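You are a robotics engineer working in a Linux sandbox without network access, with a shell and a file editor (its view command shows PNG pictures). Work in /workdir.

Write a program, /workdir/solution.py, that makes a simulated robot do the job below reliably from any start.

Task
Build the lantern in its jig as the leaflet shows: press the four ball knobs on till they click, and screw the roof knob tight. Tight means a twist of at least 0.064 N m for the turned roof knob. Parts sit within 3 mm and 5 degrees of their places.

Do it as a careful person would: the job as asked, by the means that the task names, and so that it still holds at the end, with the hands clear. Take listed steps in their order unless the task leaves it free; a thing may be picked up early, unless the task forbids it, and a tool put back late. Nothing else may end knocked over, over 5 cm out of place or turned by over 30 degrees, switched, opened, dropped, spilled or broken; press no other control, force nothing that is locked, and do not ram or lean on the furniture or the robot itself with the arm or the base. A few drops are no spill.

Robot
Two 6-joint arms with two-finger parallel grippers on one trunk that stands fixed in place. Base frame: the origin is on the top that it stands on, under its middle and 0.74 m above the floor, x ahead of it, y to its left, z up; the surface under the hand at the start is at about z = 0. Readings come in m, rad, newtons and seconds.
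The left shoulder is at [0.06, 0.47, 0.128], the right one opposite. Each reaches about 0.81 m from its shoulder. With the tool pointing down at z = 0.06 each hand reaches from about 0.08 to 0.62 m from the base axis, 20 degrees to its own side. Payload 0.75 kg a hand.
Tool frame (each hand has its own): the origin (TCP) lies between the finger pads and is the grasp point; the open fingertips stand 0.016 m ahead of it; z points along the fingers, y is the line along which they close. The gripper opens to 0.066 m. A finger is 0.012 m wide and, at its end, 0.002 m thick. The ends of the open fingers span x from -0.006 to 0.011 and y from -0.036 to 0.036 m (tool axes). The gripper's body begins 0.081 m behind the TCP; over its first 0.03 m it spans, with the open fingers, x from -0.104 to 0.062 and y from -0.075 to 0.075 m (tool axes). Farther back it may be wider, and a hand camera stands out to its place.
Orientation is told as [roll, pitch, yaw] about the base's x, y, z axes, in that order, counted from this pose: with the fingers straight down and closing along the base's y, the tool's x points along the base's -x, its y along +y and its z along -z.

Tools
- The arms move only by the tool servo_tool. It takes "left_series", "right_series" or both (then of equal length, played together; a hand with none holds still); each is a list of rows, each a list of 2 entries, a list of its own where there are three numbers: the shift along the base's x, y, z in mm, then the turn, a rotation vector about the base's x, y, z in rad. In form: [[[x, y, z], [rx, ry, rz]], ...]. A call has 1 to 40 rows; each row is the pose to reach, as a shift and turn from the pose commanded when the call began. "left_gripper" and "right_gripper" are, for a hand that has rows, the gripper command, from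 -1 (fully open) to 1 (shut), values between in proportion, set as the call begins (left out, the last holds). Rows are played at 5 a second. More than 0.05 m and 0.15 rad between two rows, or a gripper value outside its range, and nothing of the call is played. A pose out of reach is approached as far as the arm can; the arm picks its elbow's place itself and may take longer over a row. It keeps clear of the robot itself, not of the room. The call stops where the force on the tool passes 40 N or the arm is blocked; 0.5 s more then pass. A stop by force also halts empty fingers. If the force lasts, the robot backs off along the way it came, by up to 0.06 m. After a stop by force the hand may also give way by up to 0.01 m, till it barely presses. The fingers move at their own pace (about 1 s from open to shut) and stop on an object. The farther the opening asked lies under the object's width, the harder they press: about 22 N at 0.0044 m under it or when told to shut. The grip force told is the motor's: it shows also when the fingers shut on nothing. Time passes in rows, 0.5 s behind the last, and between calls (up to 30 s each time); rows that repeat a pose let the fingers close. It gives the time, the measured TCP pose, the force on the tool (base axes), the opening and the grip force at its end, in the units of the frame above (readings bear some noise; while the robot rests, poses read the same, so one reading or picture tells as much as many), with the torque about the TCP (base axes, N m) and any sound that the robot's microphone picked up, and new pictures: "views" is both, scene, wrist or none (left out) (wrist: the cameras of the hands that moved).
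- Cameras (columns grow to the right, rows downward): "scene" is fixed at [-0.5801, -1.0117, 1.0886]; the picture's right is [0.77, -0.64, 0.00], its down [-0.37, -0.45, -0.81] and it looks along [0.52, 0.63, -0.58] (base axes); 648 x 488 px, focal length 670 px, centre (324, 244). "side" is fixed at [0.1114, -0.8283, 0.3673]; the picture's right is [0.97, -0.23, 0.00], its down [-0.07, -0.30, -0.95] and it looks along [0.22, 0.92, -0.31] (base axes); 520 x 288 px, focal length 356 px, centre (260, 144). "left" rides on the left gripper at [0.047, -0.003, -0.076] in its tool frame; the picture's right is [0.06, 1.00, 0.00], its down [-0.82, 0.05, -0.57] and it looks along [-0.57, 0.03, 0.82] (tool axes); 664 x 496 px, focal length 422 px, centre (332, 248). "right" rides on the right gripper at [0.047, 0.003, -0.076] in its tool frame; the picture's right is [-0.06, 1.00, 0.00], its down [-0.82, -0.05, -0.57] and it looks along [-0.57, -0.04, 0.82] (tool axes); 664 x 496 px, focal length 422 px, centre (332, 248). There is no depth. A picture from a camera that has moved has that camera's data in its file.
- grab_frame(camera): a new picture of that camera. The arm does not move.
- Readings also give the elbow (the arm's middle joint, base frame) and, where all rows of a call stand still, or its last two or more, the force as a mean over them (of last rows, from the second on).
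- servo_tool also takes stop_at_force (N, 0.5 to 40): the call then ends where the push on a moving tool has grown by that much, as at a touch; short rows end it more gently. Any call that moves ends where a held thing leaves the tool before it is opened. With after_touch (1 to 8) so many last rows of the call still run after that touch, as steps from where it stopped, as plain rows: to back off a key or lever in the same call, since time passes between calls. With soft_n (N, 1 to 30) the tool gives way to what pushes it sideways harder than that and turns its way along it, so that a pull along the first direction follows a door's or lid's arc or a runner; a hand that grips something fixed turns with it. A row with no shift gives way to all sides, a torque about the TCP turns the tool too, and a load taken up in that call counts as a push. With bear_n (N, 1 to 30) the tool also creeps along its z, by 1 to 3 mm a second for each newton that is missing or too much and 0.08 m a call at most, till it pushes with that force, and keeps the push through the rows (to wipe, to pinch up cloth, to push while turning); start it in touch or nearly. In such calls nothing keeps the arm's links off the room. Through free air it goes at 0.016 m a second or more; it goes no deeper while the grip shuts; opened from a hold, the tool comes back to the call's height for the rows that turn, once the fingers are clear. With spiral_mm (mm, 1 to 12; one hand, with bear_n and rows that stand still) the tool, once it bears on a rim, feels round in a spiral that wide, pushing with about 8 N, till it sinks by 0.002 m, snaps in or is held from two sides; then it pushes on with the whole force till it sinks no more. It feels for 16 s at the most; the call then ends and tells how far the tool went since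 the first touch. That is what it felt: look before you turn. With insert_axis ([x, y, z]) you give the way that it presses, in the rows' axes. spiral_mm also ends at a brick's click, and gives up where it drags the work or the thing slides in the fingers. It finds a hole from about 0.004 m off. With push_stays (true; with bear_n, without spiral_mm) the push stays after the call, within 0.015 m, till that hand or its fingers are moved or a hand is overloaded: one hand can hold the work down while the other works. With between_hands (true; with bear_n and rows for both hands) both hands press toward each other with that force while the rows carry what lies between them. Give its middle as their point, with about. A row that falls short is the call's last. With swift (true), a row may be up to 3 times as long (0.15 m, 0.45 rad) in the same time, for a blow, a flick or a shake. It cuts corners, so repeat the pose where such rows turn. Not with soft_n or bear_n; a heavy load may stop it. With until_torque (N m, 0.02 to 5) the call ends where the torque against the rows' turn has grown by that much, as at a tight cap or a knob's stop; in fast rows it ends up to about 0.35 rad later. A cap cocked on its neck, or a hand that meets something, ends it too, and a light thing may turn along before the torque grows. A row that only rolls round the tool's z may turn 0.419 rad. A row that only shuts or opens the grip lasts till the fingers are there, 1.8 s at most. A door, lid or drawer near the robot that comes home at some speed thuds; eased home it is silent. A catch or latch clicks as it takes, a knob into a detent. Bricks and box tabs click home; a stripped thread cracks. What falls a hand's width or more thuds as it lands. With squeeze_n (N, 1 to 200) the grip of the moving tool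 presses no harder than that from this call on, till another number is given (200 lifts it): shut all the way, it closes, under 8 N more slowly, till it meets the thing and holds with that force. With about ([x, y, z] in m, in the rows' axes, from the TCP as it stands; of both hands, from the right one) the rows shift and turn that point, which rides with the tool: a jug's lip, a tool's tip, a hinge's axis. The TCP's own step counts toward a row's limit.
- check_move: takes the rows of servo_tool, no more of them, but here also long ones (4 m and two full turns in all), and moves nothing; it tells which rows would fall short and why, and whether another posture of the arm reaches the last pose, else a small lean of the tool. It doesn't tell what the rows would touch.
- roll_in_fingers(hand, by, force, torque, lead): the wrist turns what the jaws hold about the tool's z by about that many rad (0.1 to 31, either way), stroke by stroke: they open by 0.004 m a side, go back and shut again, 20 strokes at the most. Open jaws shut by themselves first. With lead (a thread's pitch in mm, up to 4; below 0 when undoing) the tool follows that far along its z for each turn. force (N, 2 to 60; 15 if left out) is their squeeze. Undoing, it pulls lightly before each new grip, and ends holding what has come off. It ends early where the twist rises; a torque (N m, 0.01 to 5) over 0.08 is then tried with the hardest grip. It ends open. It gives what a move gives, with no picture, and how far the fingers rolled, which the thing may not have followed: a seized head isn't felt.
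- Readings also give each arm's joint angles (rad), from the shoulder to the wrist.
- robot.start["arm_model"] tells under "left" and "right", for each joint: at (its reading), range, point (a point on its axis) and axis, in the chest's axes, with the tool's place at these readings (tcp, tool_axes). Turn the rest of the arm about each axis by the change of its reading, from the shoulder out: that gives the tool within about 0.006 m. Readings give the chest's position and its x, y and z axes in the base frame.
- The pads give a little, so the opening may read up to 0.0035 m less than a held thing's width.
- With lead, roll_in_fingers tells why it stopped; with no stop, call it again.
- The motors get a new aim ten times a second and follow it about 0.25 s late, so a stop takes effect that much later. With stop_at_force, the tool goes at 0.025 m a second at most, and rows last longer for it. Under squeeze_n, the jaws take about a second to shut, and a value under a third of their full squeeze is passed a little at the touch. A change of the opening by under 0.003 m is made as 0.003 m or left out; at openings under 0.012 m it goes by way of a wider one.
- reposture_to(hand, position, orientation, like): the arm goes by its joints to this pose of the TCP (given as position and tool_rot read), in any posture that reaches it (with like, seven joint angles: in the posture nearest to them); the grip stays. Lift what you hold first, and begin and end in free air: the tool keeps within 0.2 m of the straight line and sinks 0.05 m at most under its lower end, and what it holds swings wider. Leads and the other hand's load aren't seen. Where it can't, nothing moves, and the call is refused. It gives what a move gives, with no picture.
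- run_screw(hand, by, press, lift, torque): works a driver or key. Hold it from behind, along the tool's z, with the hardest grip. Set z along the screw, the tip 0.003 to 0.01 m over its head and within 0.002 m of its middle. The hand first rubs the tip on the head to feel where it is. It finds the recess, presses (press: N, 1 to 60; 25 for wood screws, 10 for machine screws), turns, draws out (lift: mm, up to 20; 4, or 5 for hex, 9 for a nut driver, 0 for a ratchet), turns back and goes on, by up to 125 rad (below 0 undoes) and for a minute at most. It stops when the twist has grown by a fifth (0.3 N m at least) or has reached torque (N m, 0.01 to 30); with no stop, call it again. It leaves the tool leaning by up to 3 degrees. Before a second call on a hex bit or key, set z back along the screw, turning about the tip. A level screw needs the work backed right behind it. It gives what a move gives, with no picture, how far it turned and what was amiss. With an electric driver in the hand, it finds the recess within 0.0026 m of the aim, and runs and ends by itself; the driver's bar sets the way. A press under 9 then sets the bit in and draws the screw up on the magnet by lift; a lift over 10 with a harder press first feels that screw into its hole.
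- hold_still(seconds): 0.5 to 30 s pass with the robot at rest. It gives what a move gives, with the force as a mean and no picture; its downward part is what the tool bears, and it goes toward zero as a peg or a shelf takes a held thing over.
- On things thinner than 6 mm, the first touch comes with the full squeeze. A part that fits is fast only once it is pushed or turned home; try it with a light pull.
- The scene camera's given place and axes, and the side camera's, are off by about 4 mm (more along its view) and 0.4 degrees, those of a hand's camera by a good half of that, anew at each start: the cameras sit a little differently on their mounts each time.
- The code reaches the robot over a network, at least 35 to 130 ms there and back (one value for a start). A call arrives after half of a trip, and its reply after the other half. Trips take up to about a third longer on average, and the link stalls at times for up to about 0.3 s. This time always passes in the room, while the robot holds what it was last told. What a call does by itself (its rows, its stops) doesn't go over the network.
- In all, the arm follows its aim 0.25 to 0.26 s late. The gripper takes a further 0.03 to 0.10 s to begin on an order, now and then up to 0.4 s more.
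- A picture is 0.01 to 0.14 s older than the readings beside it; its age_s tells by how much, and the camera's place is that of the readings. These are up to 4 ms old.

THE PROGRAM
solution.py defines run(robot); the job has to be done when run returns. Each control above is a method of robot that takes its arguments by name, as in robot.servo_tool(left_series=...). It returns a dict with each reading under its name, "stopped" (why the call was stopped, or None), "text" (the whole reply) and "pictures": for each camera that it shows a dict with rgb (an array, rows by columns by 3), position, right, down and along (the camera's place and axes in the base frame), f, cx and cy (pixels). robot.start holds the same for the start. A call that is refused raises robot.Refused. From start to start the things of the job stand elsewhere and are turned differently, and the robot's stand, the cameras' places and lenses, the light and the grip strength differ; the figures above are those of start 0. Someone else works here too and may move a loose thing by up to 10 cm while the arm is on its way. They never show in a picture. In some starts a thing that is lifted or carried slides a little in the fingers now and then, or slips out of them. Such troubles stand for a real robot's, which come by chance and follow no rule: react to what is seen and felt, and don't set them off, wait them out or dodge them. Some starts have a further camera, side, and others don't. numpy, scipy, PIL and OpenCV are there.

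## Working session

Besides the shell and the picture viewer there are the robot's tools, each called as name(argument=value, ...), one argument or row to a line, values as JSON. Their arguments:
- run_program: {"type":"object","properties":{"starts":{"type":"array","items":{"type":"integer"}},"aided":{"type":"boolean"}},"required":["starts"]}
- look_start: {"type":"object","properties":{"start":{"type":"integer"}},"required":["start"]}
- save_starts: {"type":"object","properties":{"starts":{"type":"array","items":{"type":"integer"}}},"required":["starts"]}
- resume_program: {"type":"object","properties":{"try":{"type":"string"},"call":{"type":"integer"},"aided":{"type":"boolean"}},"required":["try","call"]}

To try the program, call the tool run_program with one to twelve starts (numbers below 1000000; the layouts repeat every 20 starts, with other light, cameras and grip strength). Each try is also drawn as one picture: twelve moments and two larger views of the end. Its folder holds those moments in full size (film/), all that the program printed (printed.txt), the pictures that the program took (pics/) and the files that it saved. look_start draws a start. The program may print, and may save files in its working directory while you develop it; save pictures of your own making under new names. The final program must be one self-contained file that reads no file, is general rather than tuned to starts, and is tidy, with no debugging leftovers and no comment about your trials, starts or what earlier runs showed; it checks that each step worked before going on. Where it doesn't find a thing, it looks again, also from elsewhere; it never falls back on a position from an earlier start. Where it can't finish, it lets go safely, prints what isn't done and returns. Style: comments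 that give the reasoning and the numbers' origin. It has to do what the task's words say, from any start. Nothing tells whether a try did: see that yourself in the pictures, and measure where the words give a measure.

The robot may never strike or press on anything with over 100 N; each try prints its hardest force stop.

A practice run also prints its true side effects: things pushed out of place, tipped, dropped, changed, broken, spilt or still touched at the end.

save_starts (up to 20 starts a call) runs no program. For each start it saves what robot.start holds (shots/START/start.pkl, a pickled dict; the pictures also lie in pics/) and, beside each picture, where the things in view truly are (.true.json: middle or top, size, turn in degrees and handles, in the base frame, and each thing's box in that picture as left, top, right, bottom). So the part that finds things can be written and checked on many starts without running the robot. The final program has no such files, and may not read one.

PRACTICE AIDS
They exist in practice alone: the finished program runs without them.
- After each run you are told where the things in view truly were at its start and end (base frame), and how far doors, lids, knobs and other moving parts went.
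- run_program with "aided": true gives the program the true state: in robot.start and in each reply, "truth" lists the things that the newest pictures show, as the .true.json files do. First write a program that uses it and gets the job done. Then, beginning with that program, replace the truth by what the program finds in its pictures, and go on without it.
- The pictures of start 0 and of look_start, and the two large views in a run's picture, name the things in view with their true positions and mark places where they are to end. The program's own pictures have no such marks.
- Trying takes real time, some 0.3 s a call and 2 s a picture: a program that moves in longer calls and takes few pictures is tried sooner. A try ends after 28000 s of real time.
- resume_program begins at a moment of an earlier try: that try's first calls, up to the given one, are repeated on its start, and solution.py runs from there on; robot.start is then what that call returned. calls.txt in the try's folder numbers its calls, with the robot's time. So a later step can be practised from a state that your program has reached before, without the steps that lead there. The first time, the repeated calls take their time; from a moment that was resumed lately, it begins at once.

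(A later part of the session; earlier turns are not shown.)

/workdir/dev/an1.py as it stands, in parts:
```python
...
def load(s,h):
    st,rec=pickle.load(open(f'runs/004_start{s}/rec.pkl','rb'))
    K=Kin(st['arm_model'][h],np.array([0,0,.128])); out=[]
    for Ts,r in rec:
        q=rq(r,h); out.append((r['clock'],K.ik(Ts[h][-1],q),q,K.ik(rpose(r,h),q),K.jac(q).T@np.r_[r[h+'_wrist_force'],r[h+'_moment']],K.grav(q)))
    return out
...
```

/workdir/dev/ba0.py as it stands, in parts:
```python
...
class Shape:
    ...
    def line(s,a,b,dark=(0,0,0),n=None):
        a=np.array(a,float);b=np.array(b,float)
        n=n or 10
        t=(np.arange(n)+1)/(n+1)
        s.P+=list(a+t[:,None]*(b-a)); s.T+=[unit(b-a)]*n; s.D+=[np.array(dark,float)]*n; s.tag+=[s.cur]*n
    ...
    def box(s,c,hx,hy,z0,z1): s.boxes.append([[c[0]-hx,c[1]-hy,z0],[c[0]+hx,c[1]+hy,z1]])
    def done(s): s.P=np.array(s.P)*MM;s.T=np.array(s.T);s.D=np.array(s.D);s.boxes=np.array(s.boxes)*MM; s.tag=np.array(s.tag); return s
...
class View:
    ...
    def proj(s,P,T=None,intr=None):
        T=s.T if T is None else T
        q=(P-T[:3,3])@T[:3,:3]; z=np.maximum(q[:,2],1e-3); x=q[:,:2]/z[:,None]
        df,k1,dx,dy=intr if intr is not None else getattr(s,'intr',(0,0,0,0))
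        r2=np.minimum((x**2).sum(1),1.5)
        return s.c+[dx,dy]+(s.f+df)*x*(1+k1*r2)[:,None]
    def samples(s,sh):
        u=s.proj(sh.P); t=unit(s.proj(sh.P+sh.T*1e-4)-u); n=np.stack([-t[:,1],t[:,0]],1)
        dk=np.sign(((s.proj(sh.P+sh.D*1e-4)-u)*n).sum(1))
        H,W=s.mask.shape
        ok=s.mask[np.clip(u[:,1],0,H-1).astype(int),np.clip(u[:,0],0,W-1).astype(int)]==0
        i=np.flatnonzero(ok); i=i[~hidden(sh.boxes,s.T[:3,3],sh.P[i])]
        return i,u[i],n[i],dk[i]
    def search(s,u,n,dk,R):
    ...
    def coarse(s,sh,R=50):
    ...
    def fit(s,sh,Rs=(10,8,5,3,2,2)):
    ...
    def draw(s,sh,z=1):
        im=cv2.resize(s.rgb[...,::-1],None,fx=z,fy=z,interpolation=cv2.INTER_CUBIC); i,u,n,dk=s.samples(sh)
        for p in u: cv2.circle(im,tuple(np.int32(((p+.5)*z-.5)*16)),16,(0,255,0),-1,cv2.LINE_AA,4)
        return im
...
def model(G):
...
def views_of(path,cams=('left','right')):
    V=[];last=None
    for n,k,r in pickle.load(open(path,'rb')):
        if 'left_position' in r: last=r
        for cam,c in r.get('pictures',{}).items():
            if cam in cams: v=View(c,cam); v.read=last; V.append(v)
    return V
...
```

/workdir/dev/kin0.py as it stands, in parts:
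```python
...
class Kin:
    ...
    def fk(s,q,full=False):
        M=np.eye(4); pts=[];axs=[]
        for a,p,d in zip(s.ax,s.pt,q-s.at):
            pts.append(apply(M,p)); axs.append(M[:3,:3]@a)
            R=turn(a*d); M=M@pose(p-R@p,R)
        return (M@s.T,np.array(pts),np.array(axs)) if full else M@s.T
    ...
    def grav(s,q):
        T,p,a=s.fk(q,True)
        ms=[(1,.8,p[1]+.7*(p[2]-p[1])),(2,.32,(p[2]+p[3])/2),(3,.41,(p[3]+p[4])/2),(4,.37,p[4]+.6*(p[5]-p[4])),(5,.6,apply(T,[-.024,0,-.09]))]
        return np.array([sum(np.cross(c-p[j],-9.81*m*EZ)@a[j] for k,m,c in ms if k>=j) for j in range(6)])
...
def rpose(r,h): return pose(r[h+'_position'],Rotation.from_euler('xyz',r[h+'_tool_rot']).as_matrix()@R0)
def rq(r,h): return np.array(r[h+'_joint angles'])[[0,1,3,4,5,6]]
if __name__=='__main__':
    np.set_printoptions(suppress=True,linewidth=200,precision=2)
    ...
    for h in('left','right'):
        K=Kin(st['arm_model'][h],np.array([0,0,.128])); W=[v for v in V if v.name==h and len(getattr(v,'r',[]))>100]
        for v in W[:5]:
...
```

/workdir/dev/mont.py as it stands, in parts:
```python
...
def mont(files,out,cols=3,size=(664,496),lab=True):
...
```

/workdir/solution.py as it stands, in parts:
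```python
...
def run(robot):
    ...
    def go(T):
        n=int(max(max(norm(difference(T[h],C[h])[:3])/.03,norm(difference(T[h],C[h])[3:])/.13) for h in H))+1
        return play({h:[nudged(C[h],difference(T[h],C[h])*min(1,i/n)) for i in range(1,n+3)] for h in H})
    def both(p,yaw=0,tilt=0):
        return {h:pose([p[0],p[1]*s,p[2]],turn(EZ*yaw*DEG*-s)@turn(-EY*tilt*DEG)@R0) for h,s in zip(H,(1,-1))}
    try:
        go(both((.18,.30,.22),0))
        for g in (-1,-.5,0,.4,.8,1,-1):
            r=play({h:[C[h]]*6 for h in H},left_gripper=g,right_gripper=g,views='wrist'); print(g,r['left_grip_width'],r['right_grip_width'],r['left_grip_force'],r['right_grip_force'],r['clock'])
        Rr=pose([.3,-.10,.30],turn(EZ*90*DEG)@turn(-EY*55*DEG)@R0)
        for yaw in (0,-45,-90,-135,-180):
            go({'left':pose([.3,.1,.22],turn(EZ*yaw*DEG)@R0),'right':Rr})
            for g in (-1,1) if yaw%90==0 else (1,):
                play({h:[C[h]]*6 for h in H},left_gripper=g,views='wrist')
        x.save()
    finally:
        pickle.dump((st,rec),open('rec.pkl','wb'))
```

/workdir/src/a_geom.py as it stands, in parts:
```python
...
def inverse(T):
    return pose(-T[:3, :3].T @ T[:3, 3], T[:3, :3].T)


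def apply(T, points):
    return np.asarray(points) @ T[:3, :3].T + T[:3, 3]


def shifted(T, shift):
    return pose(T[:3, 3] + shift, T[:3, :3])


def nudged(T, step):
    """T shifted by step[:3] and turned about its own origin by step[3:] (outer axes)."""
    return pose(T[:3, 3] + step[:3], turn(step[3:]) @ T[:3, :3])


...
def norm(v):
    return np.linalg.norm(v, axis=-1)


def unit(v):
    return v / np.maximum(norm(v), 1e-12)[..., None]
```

View /workdir/v/a.jpg

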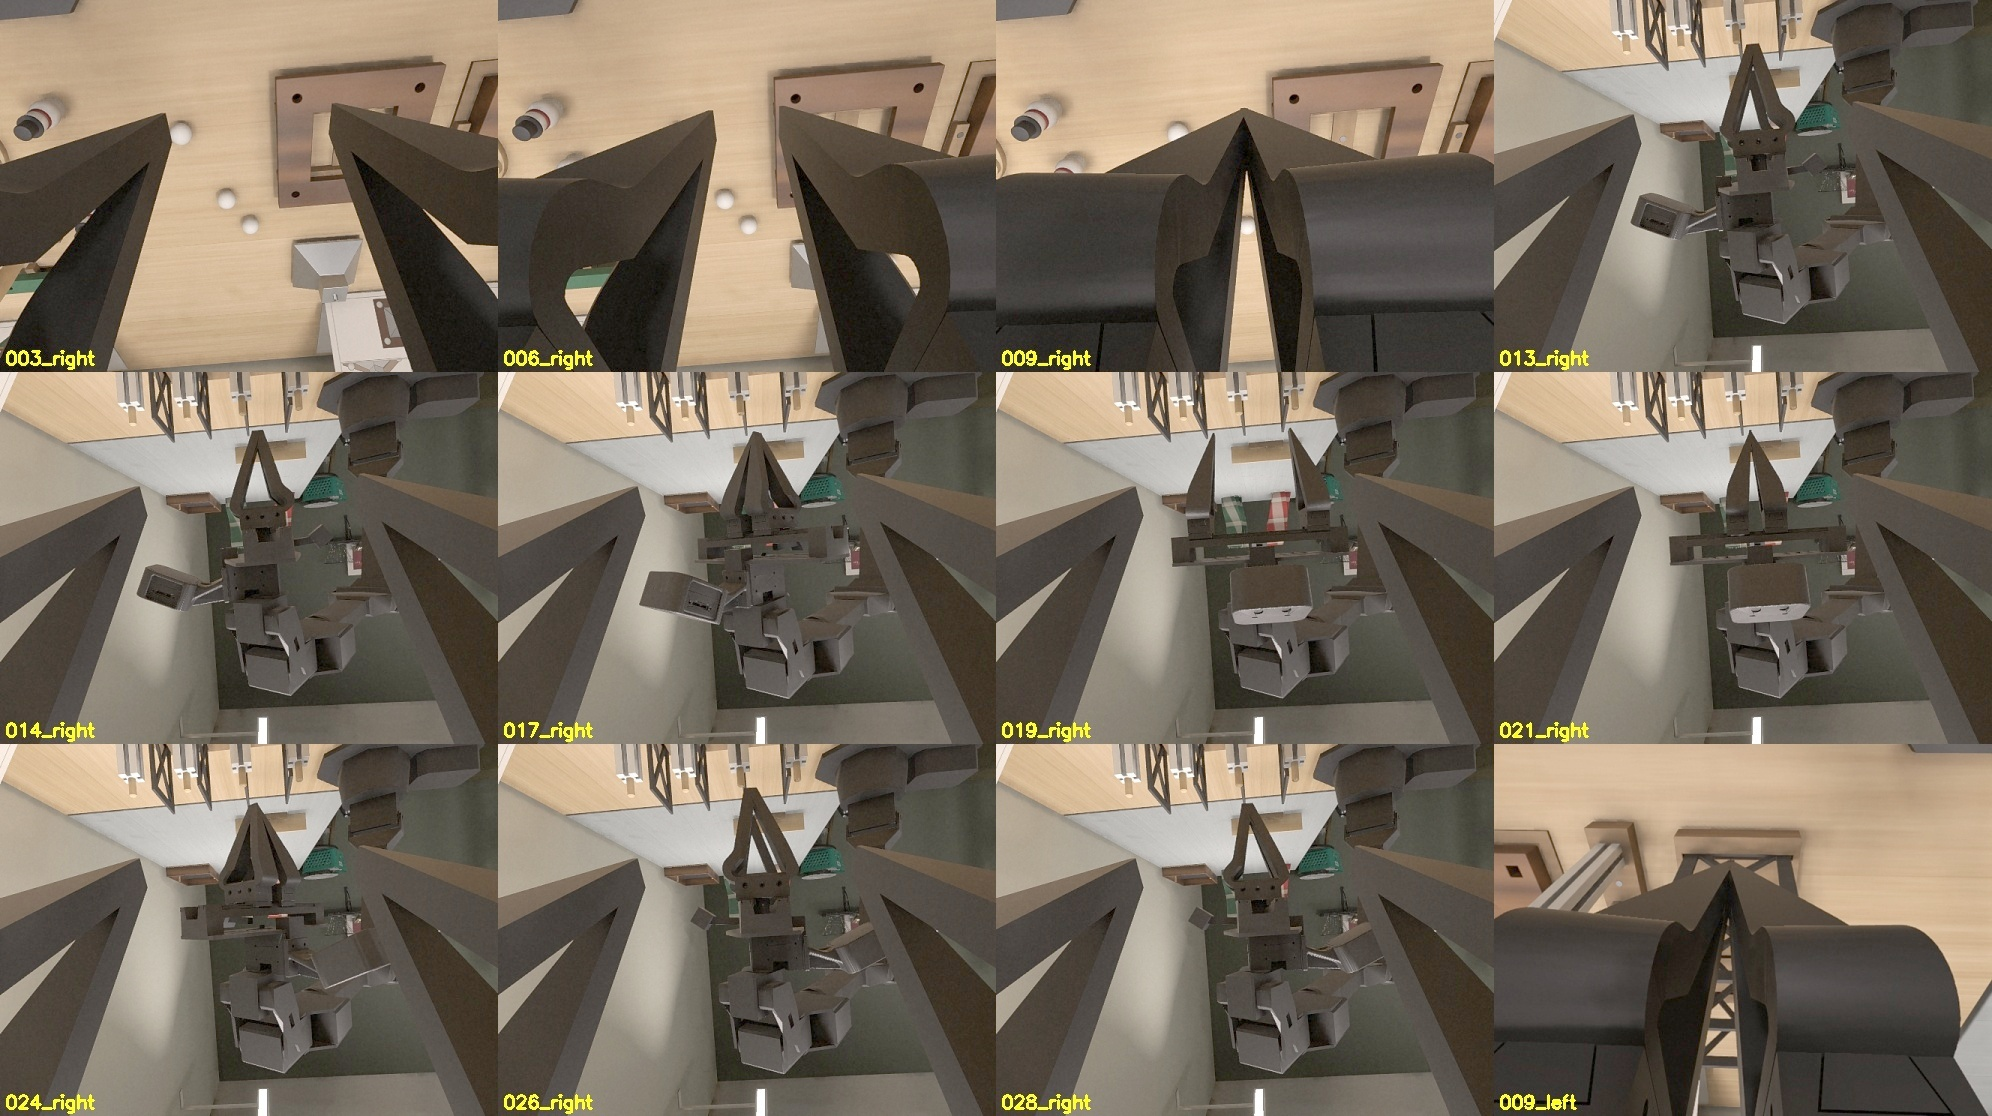

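```bash
cd /workdir; cat > dev/hand0.py <<'EOF'
from kin0 import *
V=views_of('runs/007_start0/log.pkl'); st=V[0].read
X={'left':np.array([-0.18,-0.18,1.33,0.42,0.94,-3.24,0.73,3.93,0.91,0,-0.37,-0.03,0,0.03,-0.97,1.63,0.74,-0.03,-6.25,0.78,-9.19]),
'right':np.array([0.03,0.07,-0.83,0.28,-1.77,1.07,-2.79,-0.33,0.75,-0.05,-0.42,0.01,0,-0.02,0.22,0.14,-0.1,-0.01,-5.35,-0.04,-0.15])}
K={h:Kin(st['arm_model'][h],np.array([0,0,.128])) for h in X}
M={h:inverse(rpose(st,h))@[v for v in V if v.name==h][0].T0 for h in X}
def tool(r,h):
    x=X[h];q=rq(r,h); return shifted(K[h].fk(q+x[:6]*DEG+x[12:18]*DEG*K[h].grav(q)),x[18:]*MM)
W=[v for v in V if v.name=='right']
def rect(v,ax,off=0):
    x=X['right']; v.T=tool(v.read,'right')@nudged(M['right'],np.r_[x[6:9]*MM,x[9:12]*DEG]); T=tool(v.read,'left')
    s=3.4; a=np.arange(-120,80,1/s) if ax==0 else np.arange(-90,90,1/s); z=np.arange(-240,30,1/s); A,Z=np.meshgrid(a,z)
    P=np.zeros(A.shape+(3,)); P[...,ax]=A; P[...,2]=Z; P[...,1-ax]=off
    u=v.proj(apply(T,P.reshape(-1,3)*MM)).reshape(A.shape+(2,)).astype(np.float32)
    im=cv2.remap(v.rgb[...,::-1],u[...,0],u[...,1],cv2.INTER_CUBIC); im=(255*(im/255.)**.5).astype('uint8')
    for g in range(-240,100,20):
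        c=(0,0,255) if g==0 else (0,160,0); o=im.copy()
        cv2.line(o,(int((g-a[0])*s),0),(int((g-a[0])*s),2000),c); cv2.line(o,(0,int((g+240)*s)),(2000,int((g+240)*s)),c); im=cv2.addWeighted(im,.6,o,.4,0)
        cv2.putText(im,str(g),(int((g-a[0])*s),12),0,.45,(0,255,255)); cv2.putText(im,str(g),(0,int((g+240)*s)),0,.45,(0,255,255))
    return im
if __name__=='__main__': cv2.imwrite('v/a.jpg',np.hstack([rect(W[9],0,-10),rect(W[11],1,-10),rect(W[15],0,10)]))
EOF
python3 dev/hand0.py
```

```text
(no output)
```

View /workdir/v/a.jpg

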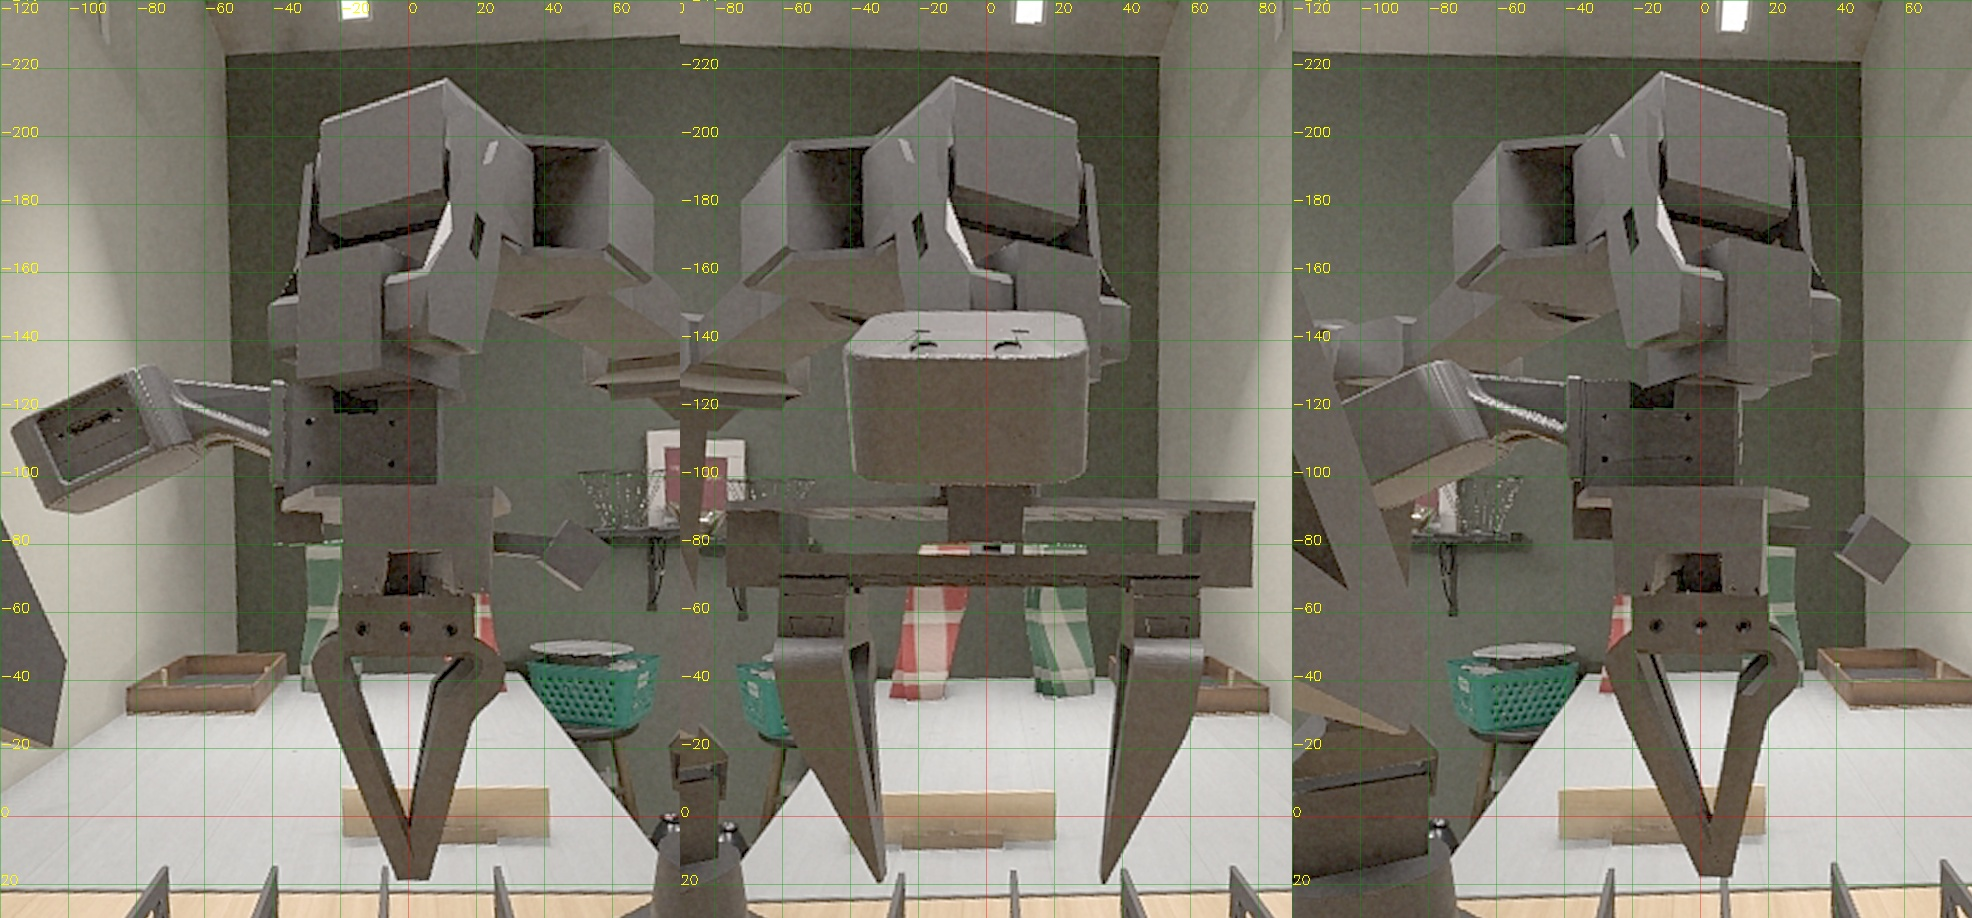

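```bash
cd /workdir; cat > dev/fing.py <<'EOF'
from kin0 import *
from scipy.optimize import least_squares
np.set_printoptions(suppress=True,linewidth=200,precision=2)
V=[]
for k,v in enumerate(views_of('runs/007_start0/log.pkl')[2:10]): v.g=k%2 if v.name=='left' else k%2; v.g=(0,v.name); V.append(v)
for s in range(1,20):
    st=pickle.load(open(f'shots/{s}/start.pkl','rb'))
    for h in('left','right'): v=View(st['pictures'][h],h); v.read=st; v.g=(s,h); V.append(v)
gs=sorted({v.g for v in V})
for v in V: v.M=inverse(rpose(v.read,v.name))@v.T0; v.T=v.T0=v.M; v.mask[4:-4,4:-4]=0; v.w=v.read[v.name+'_grip_width']*500; v.c[1]+=.5
for h in('left','right'):
    Ms=np.array([v.M for v in V if v.name==h]); print(h,Ms.mean(0)[:3].round(4).tolist(),Ms[:,:3,3].std(0)*1e3,Ms[:,:3,:3].std(0).max())
def fm(p,w):
    xa,xb,xa2,ya2,t,xc2,yc2,y0=p; s=Shape()
    for k in(-1,1):
        s.line([xa,k*(w+y0),16],[xb,k*(w+y0),16],(0,k,0),10); s.line([xa,k*(w+y0),16],[xa2,k*(w+ya2),-30],(0,k,0),30); s.line([xb,k*(w+t),16],[xc2,k*(w+yc2),-10],(-1,0,0),30)
    s.box([0,0],1,1,500,501); return s.done()
p=np.array([-1.5,6.5,-19,3.5,1,11,14,0.]); D={g:np.zeros(6) for g in gs}
for R in (25,20,12,8,4,3):
    obs=[]
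    for v in V:
        v.T=nudged(v.M,D[v.g]*[MM,MM,MM,DEG,DEG,DEG]); i,u,n,dk=v.samples(fm(p,v.w)); dk=np.where((i%70)>=40,np.sign(n[:,1]),dk)
        ok,off=v.search(u,n,dk,R); obs.append((v,i[ok],n[ok],(u+off[:,None]*n)[ok]))
    def res(x):
        X=x[8:].reshape(-1,6); sh={w:fm(x[:8],w).P for w in {v.w for v in V}}
        return np.concatenate([((v.proj(sh[v.w][i],nudged(v.M,X[gs.index(v.g)]*[MM,MM,MM,DEG,DEG,DEG]))-tg)*n).sum(1) for v,i,n,tg in obs]+[(X/[2,2,2,.25,.25,.25]).ravel()*.7])
    r=least_squares(res,np.r_[p,np.ravel([D[g] for g in gs])],loss='soft_l1',f_scale=R/4,max_nfev=5); p=r.x[:8]; X=r.x[8:].reshape(-1,6); D=dict(zip(gs,X))
    print(R,p,np.median(abs(r.fun)),X.mean(0),X.std(0))
print(D[0,'left'],D[0,'right'],abs(X).max(0))
mont([V[i].draw(fm(p,V[i].w)) for i in (0,6,9)],'v/a.jpg',3,(664,496))
EOF
python3 dev/fing.py
cat > dev/ba2.py <<'EOF'
from ba1 import *
G=pickle.load(open('dev/G.pkl','rb'))
V=views_of('runs/003_start0/log.pkl'); sh=model(G)
for v in V: v.c[1]+=.5; v.coarse(sh); v.fit(sh)
pickle.dump([v.T for v in V],open('dev/T0.pkl','wb'))
def crop(v,c,half,z1,s=8):
    # rectify on the upright plane through c that faces the camera
    c=np.array([*c,0])*MM; d=unit((c-v.T[:3,3])*[1,1,0]); u=v.proj(np.array([c+[0,0,z1*MM/2]]))[0]; r=int(half*MM*v.f/norm(c-v.T[:3,3])*1.3)
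    im=cv2.getRectSubPix(v.rgb[...,::-1].copy(),(2*r,2*r),tuple(u)); return cv2.resize(im,(480,480),interpolation=cv2.INTER_CUBIC)[::-1,::-1]
cv2.imwrite('v/b.jpg',np.vstack([np.hstack([crop(V[1],(496,222),30,43),crop(V[6],(496,222),40,43),crop(V[12],(496,222),30,43),crop(V[19],(486,73),65,66)]),np.hstack([crop(V[14],(496,-200),65,60),crop(V[13],(496,-200),60,60),crop(V[12],(496,-200),50,90),crop(V[4],(503,-108),20,20)])]))
EOF
python3 dev/ba2.py
```

```text
left [[0.0601, -0.8165, -0.5742, 0.0469], [0.9982, 0.0493, 0.0344, -0.0027], [0.0002, -0.5752, 0.818, -0.0752]] [0.59 0.67 0.17] 0.0012525551811611738
right [[-0.0596, -0.8165, -0.5743, 0.047], [0.9982, -0.0486, -0.0344, 0.0027], [0.0002, -0.5753, 0.8179, -0.0762]] [0.19 0.18 0.18] 0.0011907083163662376
25 [ -1.99   7.79 -18.11   4.17   2.55  12.16  14.43  -0.03] 1.2110677213089782 [-0.07  0.01 -0.01 -0.22 -0.08  0.01] [1.35 0.47 1.62 0.63 0.71 0.38]
20 [ -2.09   7.71 -17.73   4.15   2.61  12.55  15.21   0.01] 0.5080477966108807 [-0.09  0.07  0.01 -0.16 -0.07 -0.02] [1.84 0.58 2.18 0.59 0.75 0.39]
12 [ -2.07   7.73 -18.01   4.36   2.6   12.69  14.91   0.03] 0.24173180786778237 [-0.08  0.15  0.02 -0.09 -0.05 -0.03] [2.11 1.03 2.49 0.41 0.38 0.28]
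8 [ -1.79   7.86 -18.03   4.45   2.98  13.67  12.13  -0.01] 0.10969150777297453 [-0.03  0.24  0.17 -0.04  0.02 -0.01] [2.3  1.95 2.71 0.41 0.35 0.33]
4 [ -1.82   7.92 -18.27   4.54   2.55  13.46  12.71  -0.01] 0.08261520173470595 [ 0.01  0.37  0.24  0.03 -0.05  0.02] [2.15 1.47 2.63 0.26 0.18 0.19]
3 [ -1.81   8.06 -18.35   4.58   2.1   13.38  12.96   0.  ] 0.0737096529188237 [-0.03  0.35  0.19  0.03 -0.01  0.01] [2.2  1.52 2.61 0.24 0.13 0.19]
[ 1.63  4.84 -4.05 -0.07 -0.01 -0.09] [-2.99 -0.66  1.11 -0.12 -0.36 -0.25] [4.81 4.84 5.57 0.77 0.36 0.42]
```

View /workdir/v/a.jpg

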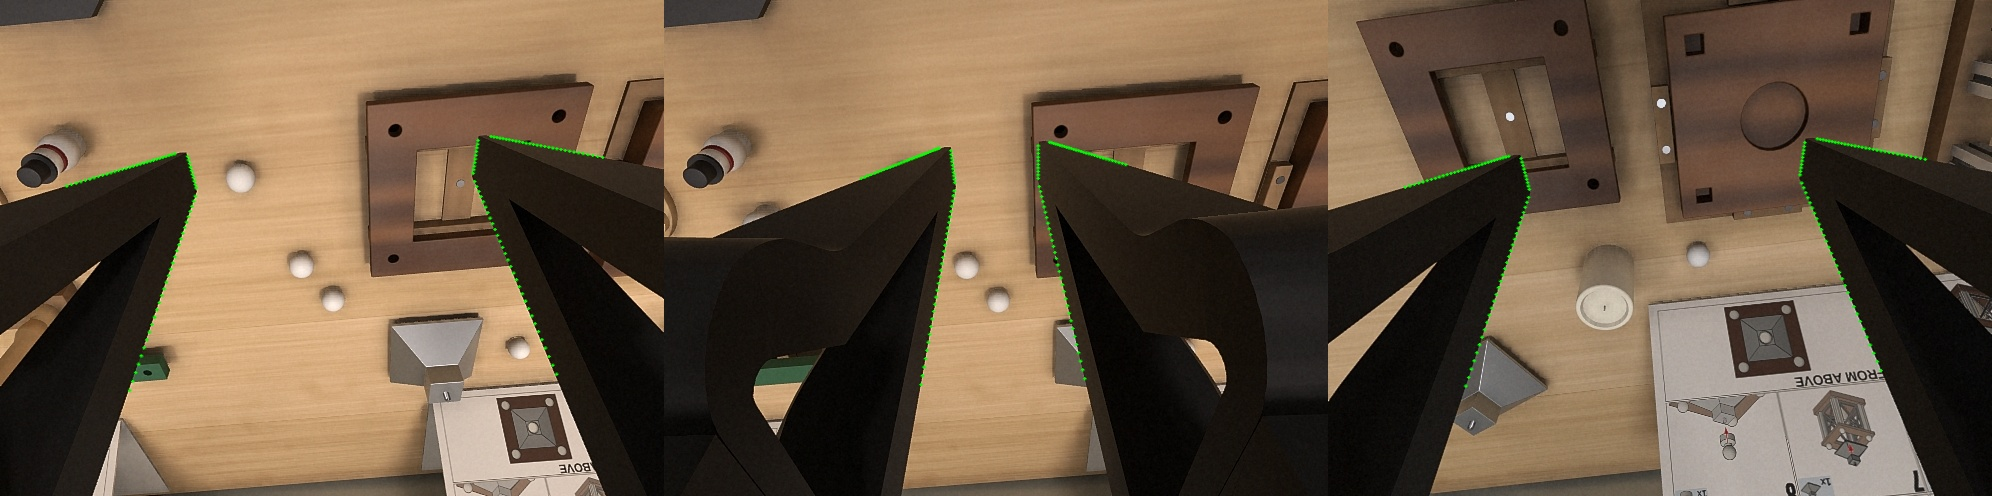

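View /workdir/v/b.jpg

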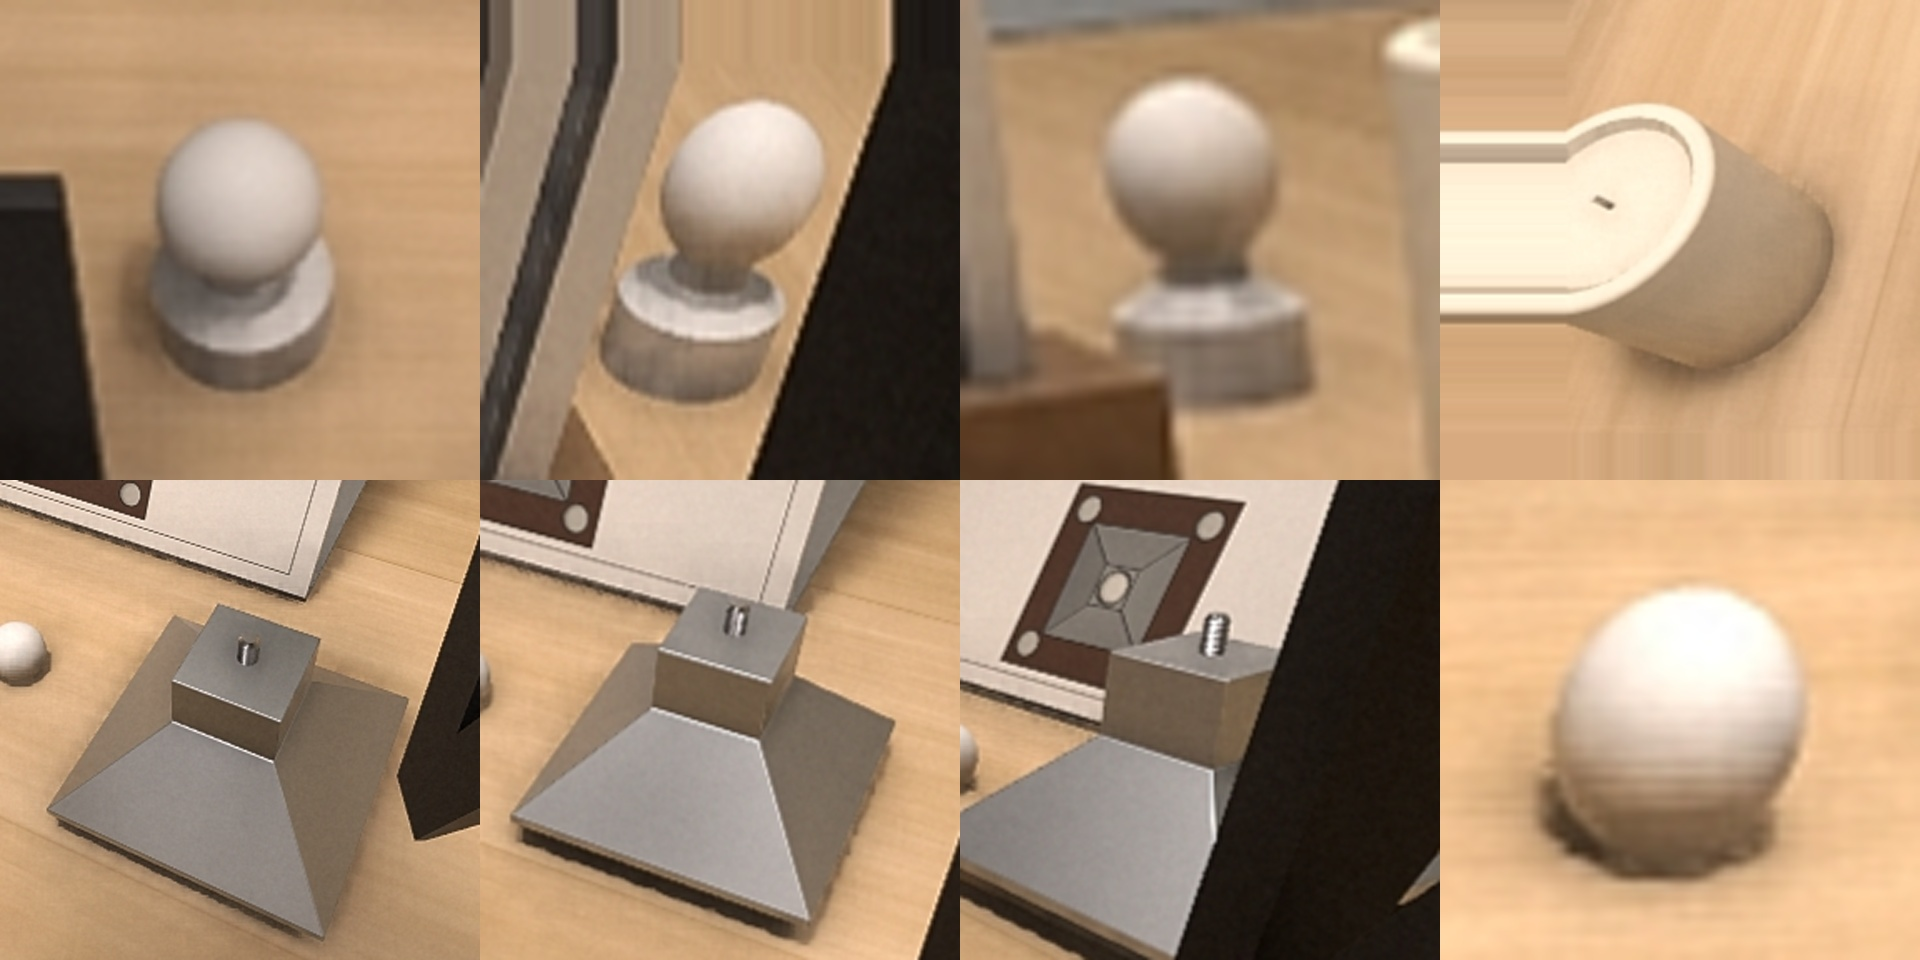

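```bash
cd /workdir; ls; ls dev src runs; cat src/a_geom.py; cat solution.py
```

```text
dev
pics
runs
shots
solution.py
src
start0
v
dev:
G.pkl
T0.pkl
__pycache__
an1.py
an2.py
an3.py
ba0.py
ba1.py
ba2.py
fing.py
hand0.py
kin0.py
m1.py
mont.py
xlib.py

runs:
002_start2
003_start0
004_start0
004_start1
004_start5
004_start8
005_start0
006_start0
007_start0

src:
__pycache__
a_geom.py
import itertools

import cv2
import numpy as np
from scipy import ndimage
from scipy.spatial.transform import Rotation

MM = 1e-3
DEG = np.pi / 180
EX, EY, EZ = np.eye(3)


# ---------------------------------------------------------------- poses

def turn(vector):
    return cv2.Rodrigues(np.asarray(vector, float))[0]


def turn_vector(matrix):
    return Rotation.from_matrix(matrix).as_rotvec()


def pose(position=(0, 0, 0), rotation=None):
    out = np.eye(4)
    out[:3, 3] = position
    if rotation is not None:
        out[:3, :3] = rotation
    return out


def upright(position, yaw=0.0):
    return pose(position, turn(EZ * yaw))


def inverse(T):
    return pose(-T[:3, :3].T @ T[:3, 3], T[:3, :3].T)


def apply(T, points):
    return np.asarray(points) @ T[:3, :3].T + T[:3, 3]


def shifted(T, shift):
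    return pose(T[:3, 3] + shift, T[:3, :3])


def nudged(T, step):
    """T shifted by step[:3] and turned about its own origin by step[3:] (outer axes)."""
    return pose(T[:3, 3] + step[:3], turn(step[3:]) @ T[:3, :3])


def difference(A, B):
    """The step for which nudged(B, step) is A."""
    return np.r_[A[:3, 3] - B[:3, 3], turn_vector(A[:3, :3] @ B[:3, :3].T)]


def yaw_of(T):
    return np.arctan2(T[1, 0] - T[0, 1], T[0, 0] + T[1, 1])


def tilt_of(T):
    return np.arccos(np.clip(T[2, 2], -1, 1))


def wrap(angle, period=2 * np.pi):
    return (angle + period / 2) % period - period / 2


def norm(v):
    return np.linalg.norm(v, axis=-1)


def unit(v):
    return v / np.maximum(norm(v), 1e-12)[..., None]
import sys,os,time
sys.path[:0]=['/workdir/dev','/workdir/src']
from kin0 import *
import xlib
def run(robot):
    x=xlib.X(robot); st=robot.start; rng=np.random.default_rng(1)
    H=('left','right')
    K={h:Kin(st['arm_model'][h],np.array([0,0,.128])) for h in H}
    C={h:rpose(st,h) for h in H}; rec=[]
    def play(Ts,**k):
        a={}
        for h in H:
            a[h+'_series']=[[list(d[:3]*1000),list(d[3:])] for d in (difference(T,C[h]) for T in Ts[h])]
            C[h]=Ts[h][-1]
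        r=x.call('servo_tool',**a,**k); rec.append((Ts,r)); return r
    def still(t):
        r=x.call('hold_still',seconds=t); rec.append(({h:[C[h]] for h in H},r))
    def go(T):
        n=int(max(max(norm(difference(T[h],C[h])[:3])/.03,norm(difference(T[h],C[h])[3:])/.13) for h in H))+1
        return play({h:[nudged(C[h],difference(T[h],C[h])*min(1,i/n)) for i in range(1,n+3)] for h in H})
    def both(p,yaw=0,tilt=0):
        return {h:pose([p[0],p[1]*s,p[2]],turn(EZ*yaw*DEG*-s)@turn(-EY*tilt*DEG)@R0) for h,s in zip(H,(1,-1))}
    try:
        go(both((.18,.30,.22),0))
        for g in (-1,-.5,0,.4,.8,1,-1):
            r=play({h:[C[h]]*6 for h in H},left_gripper=g,right_gripper=g,views='wrist'); print(g,r['left_grip_width'],r['right_grip_width'],r['left_grip_force'],r['right_grip_force'],r['clock'])
        Rr=pose([.3,-.10,.30],turn(EZ*90*DEG)@turn(-EY*55*DEG)@R0)
        for yaw in (0,-45,-90,-135,-180):
            go({'left':pose([.3,.1,.22],turn(EZ*yaw*DEG)@R0),'right':Rr})
            for g in (-1,1) if yaw%90==0 else (1,):
                play({h:[C[h]]*6 for h in H},left_gripper=g,views='wrist')
        x.save()
    finally:
        pickle.dump((st,rec),open('rec.pkl','wb'))
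```

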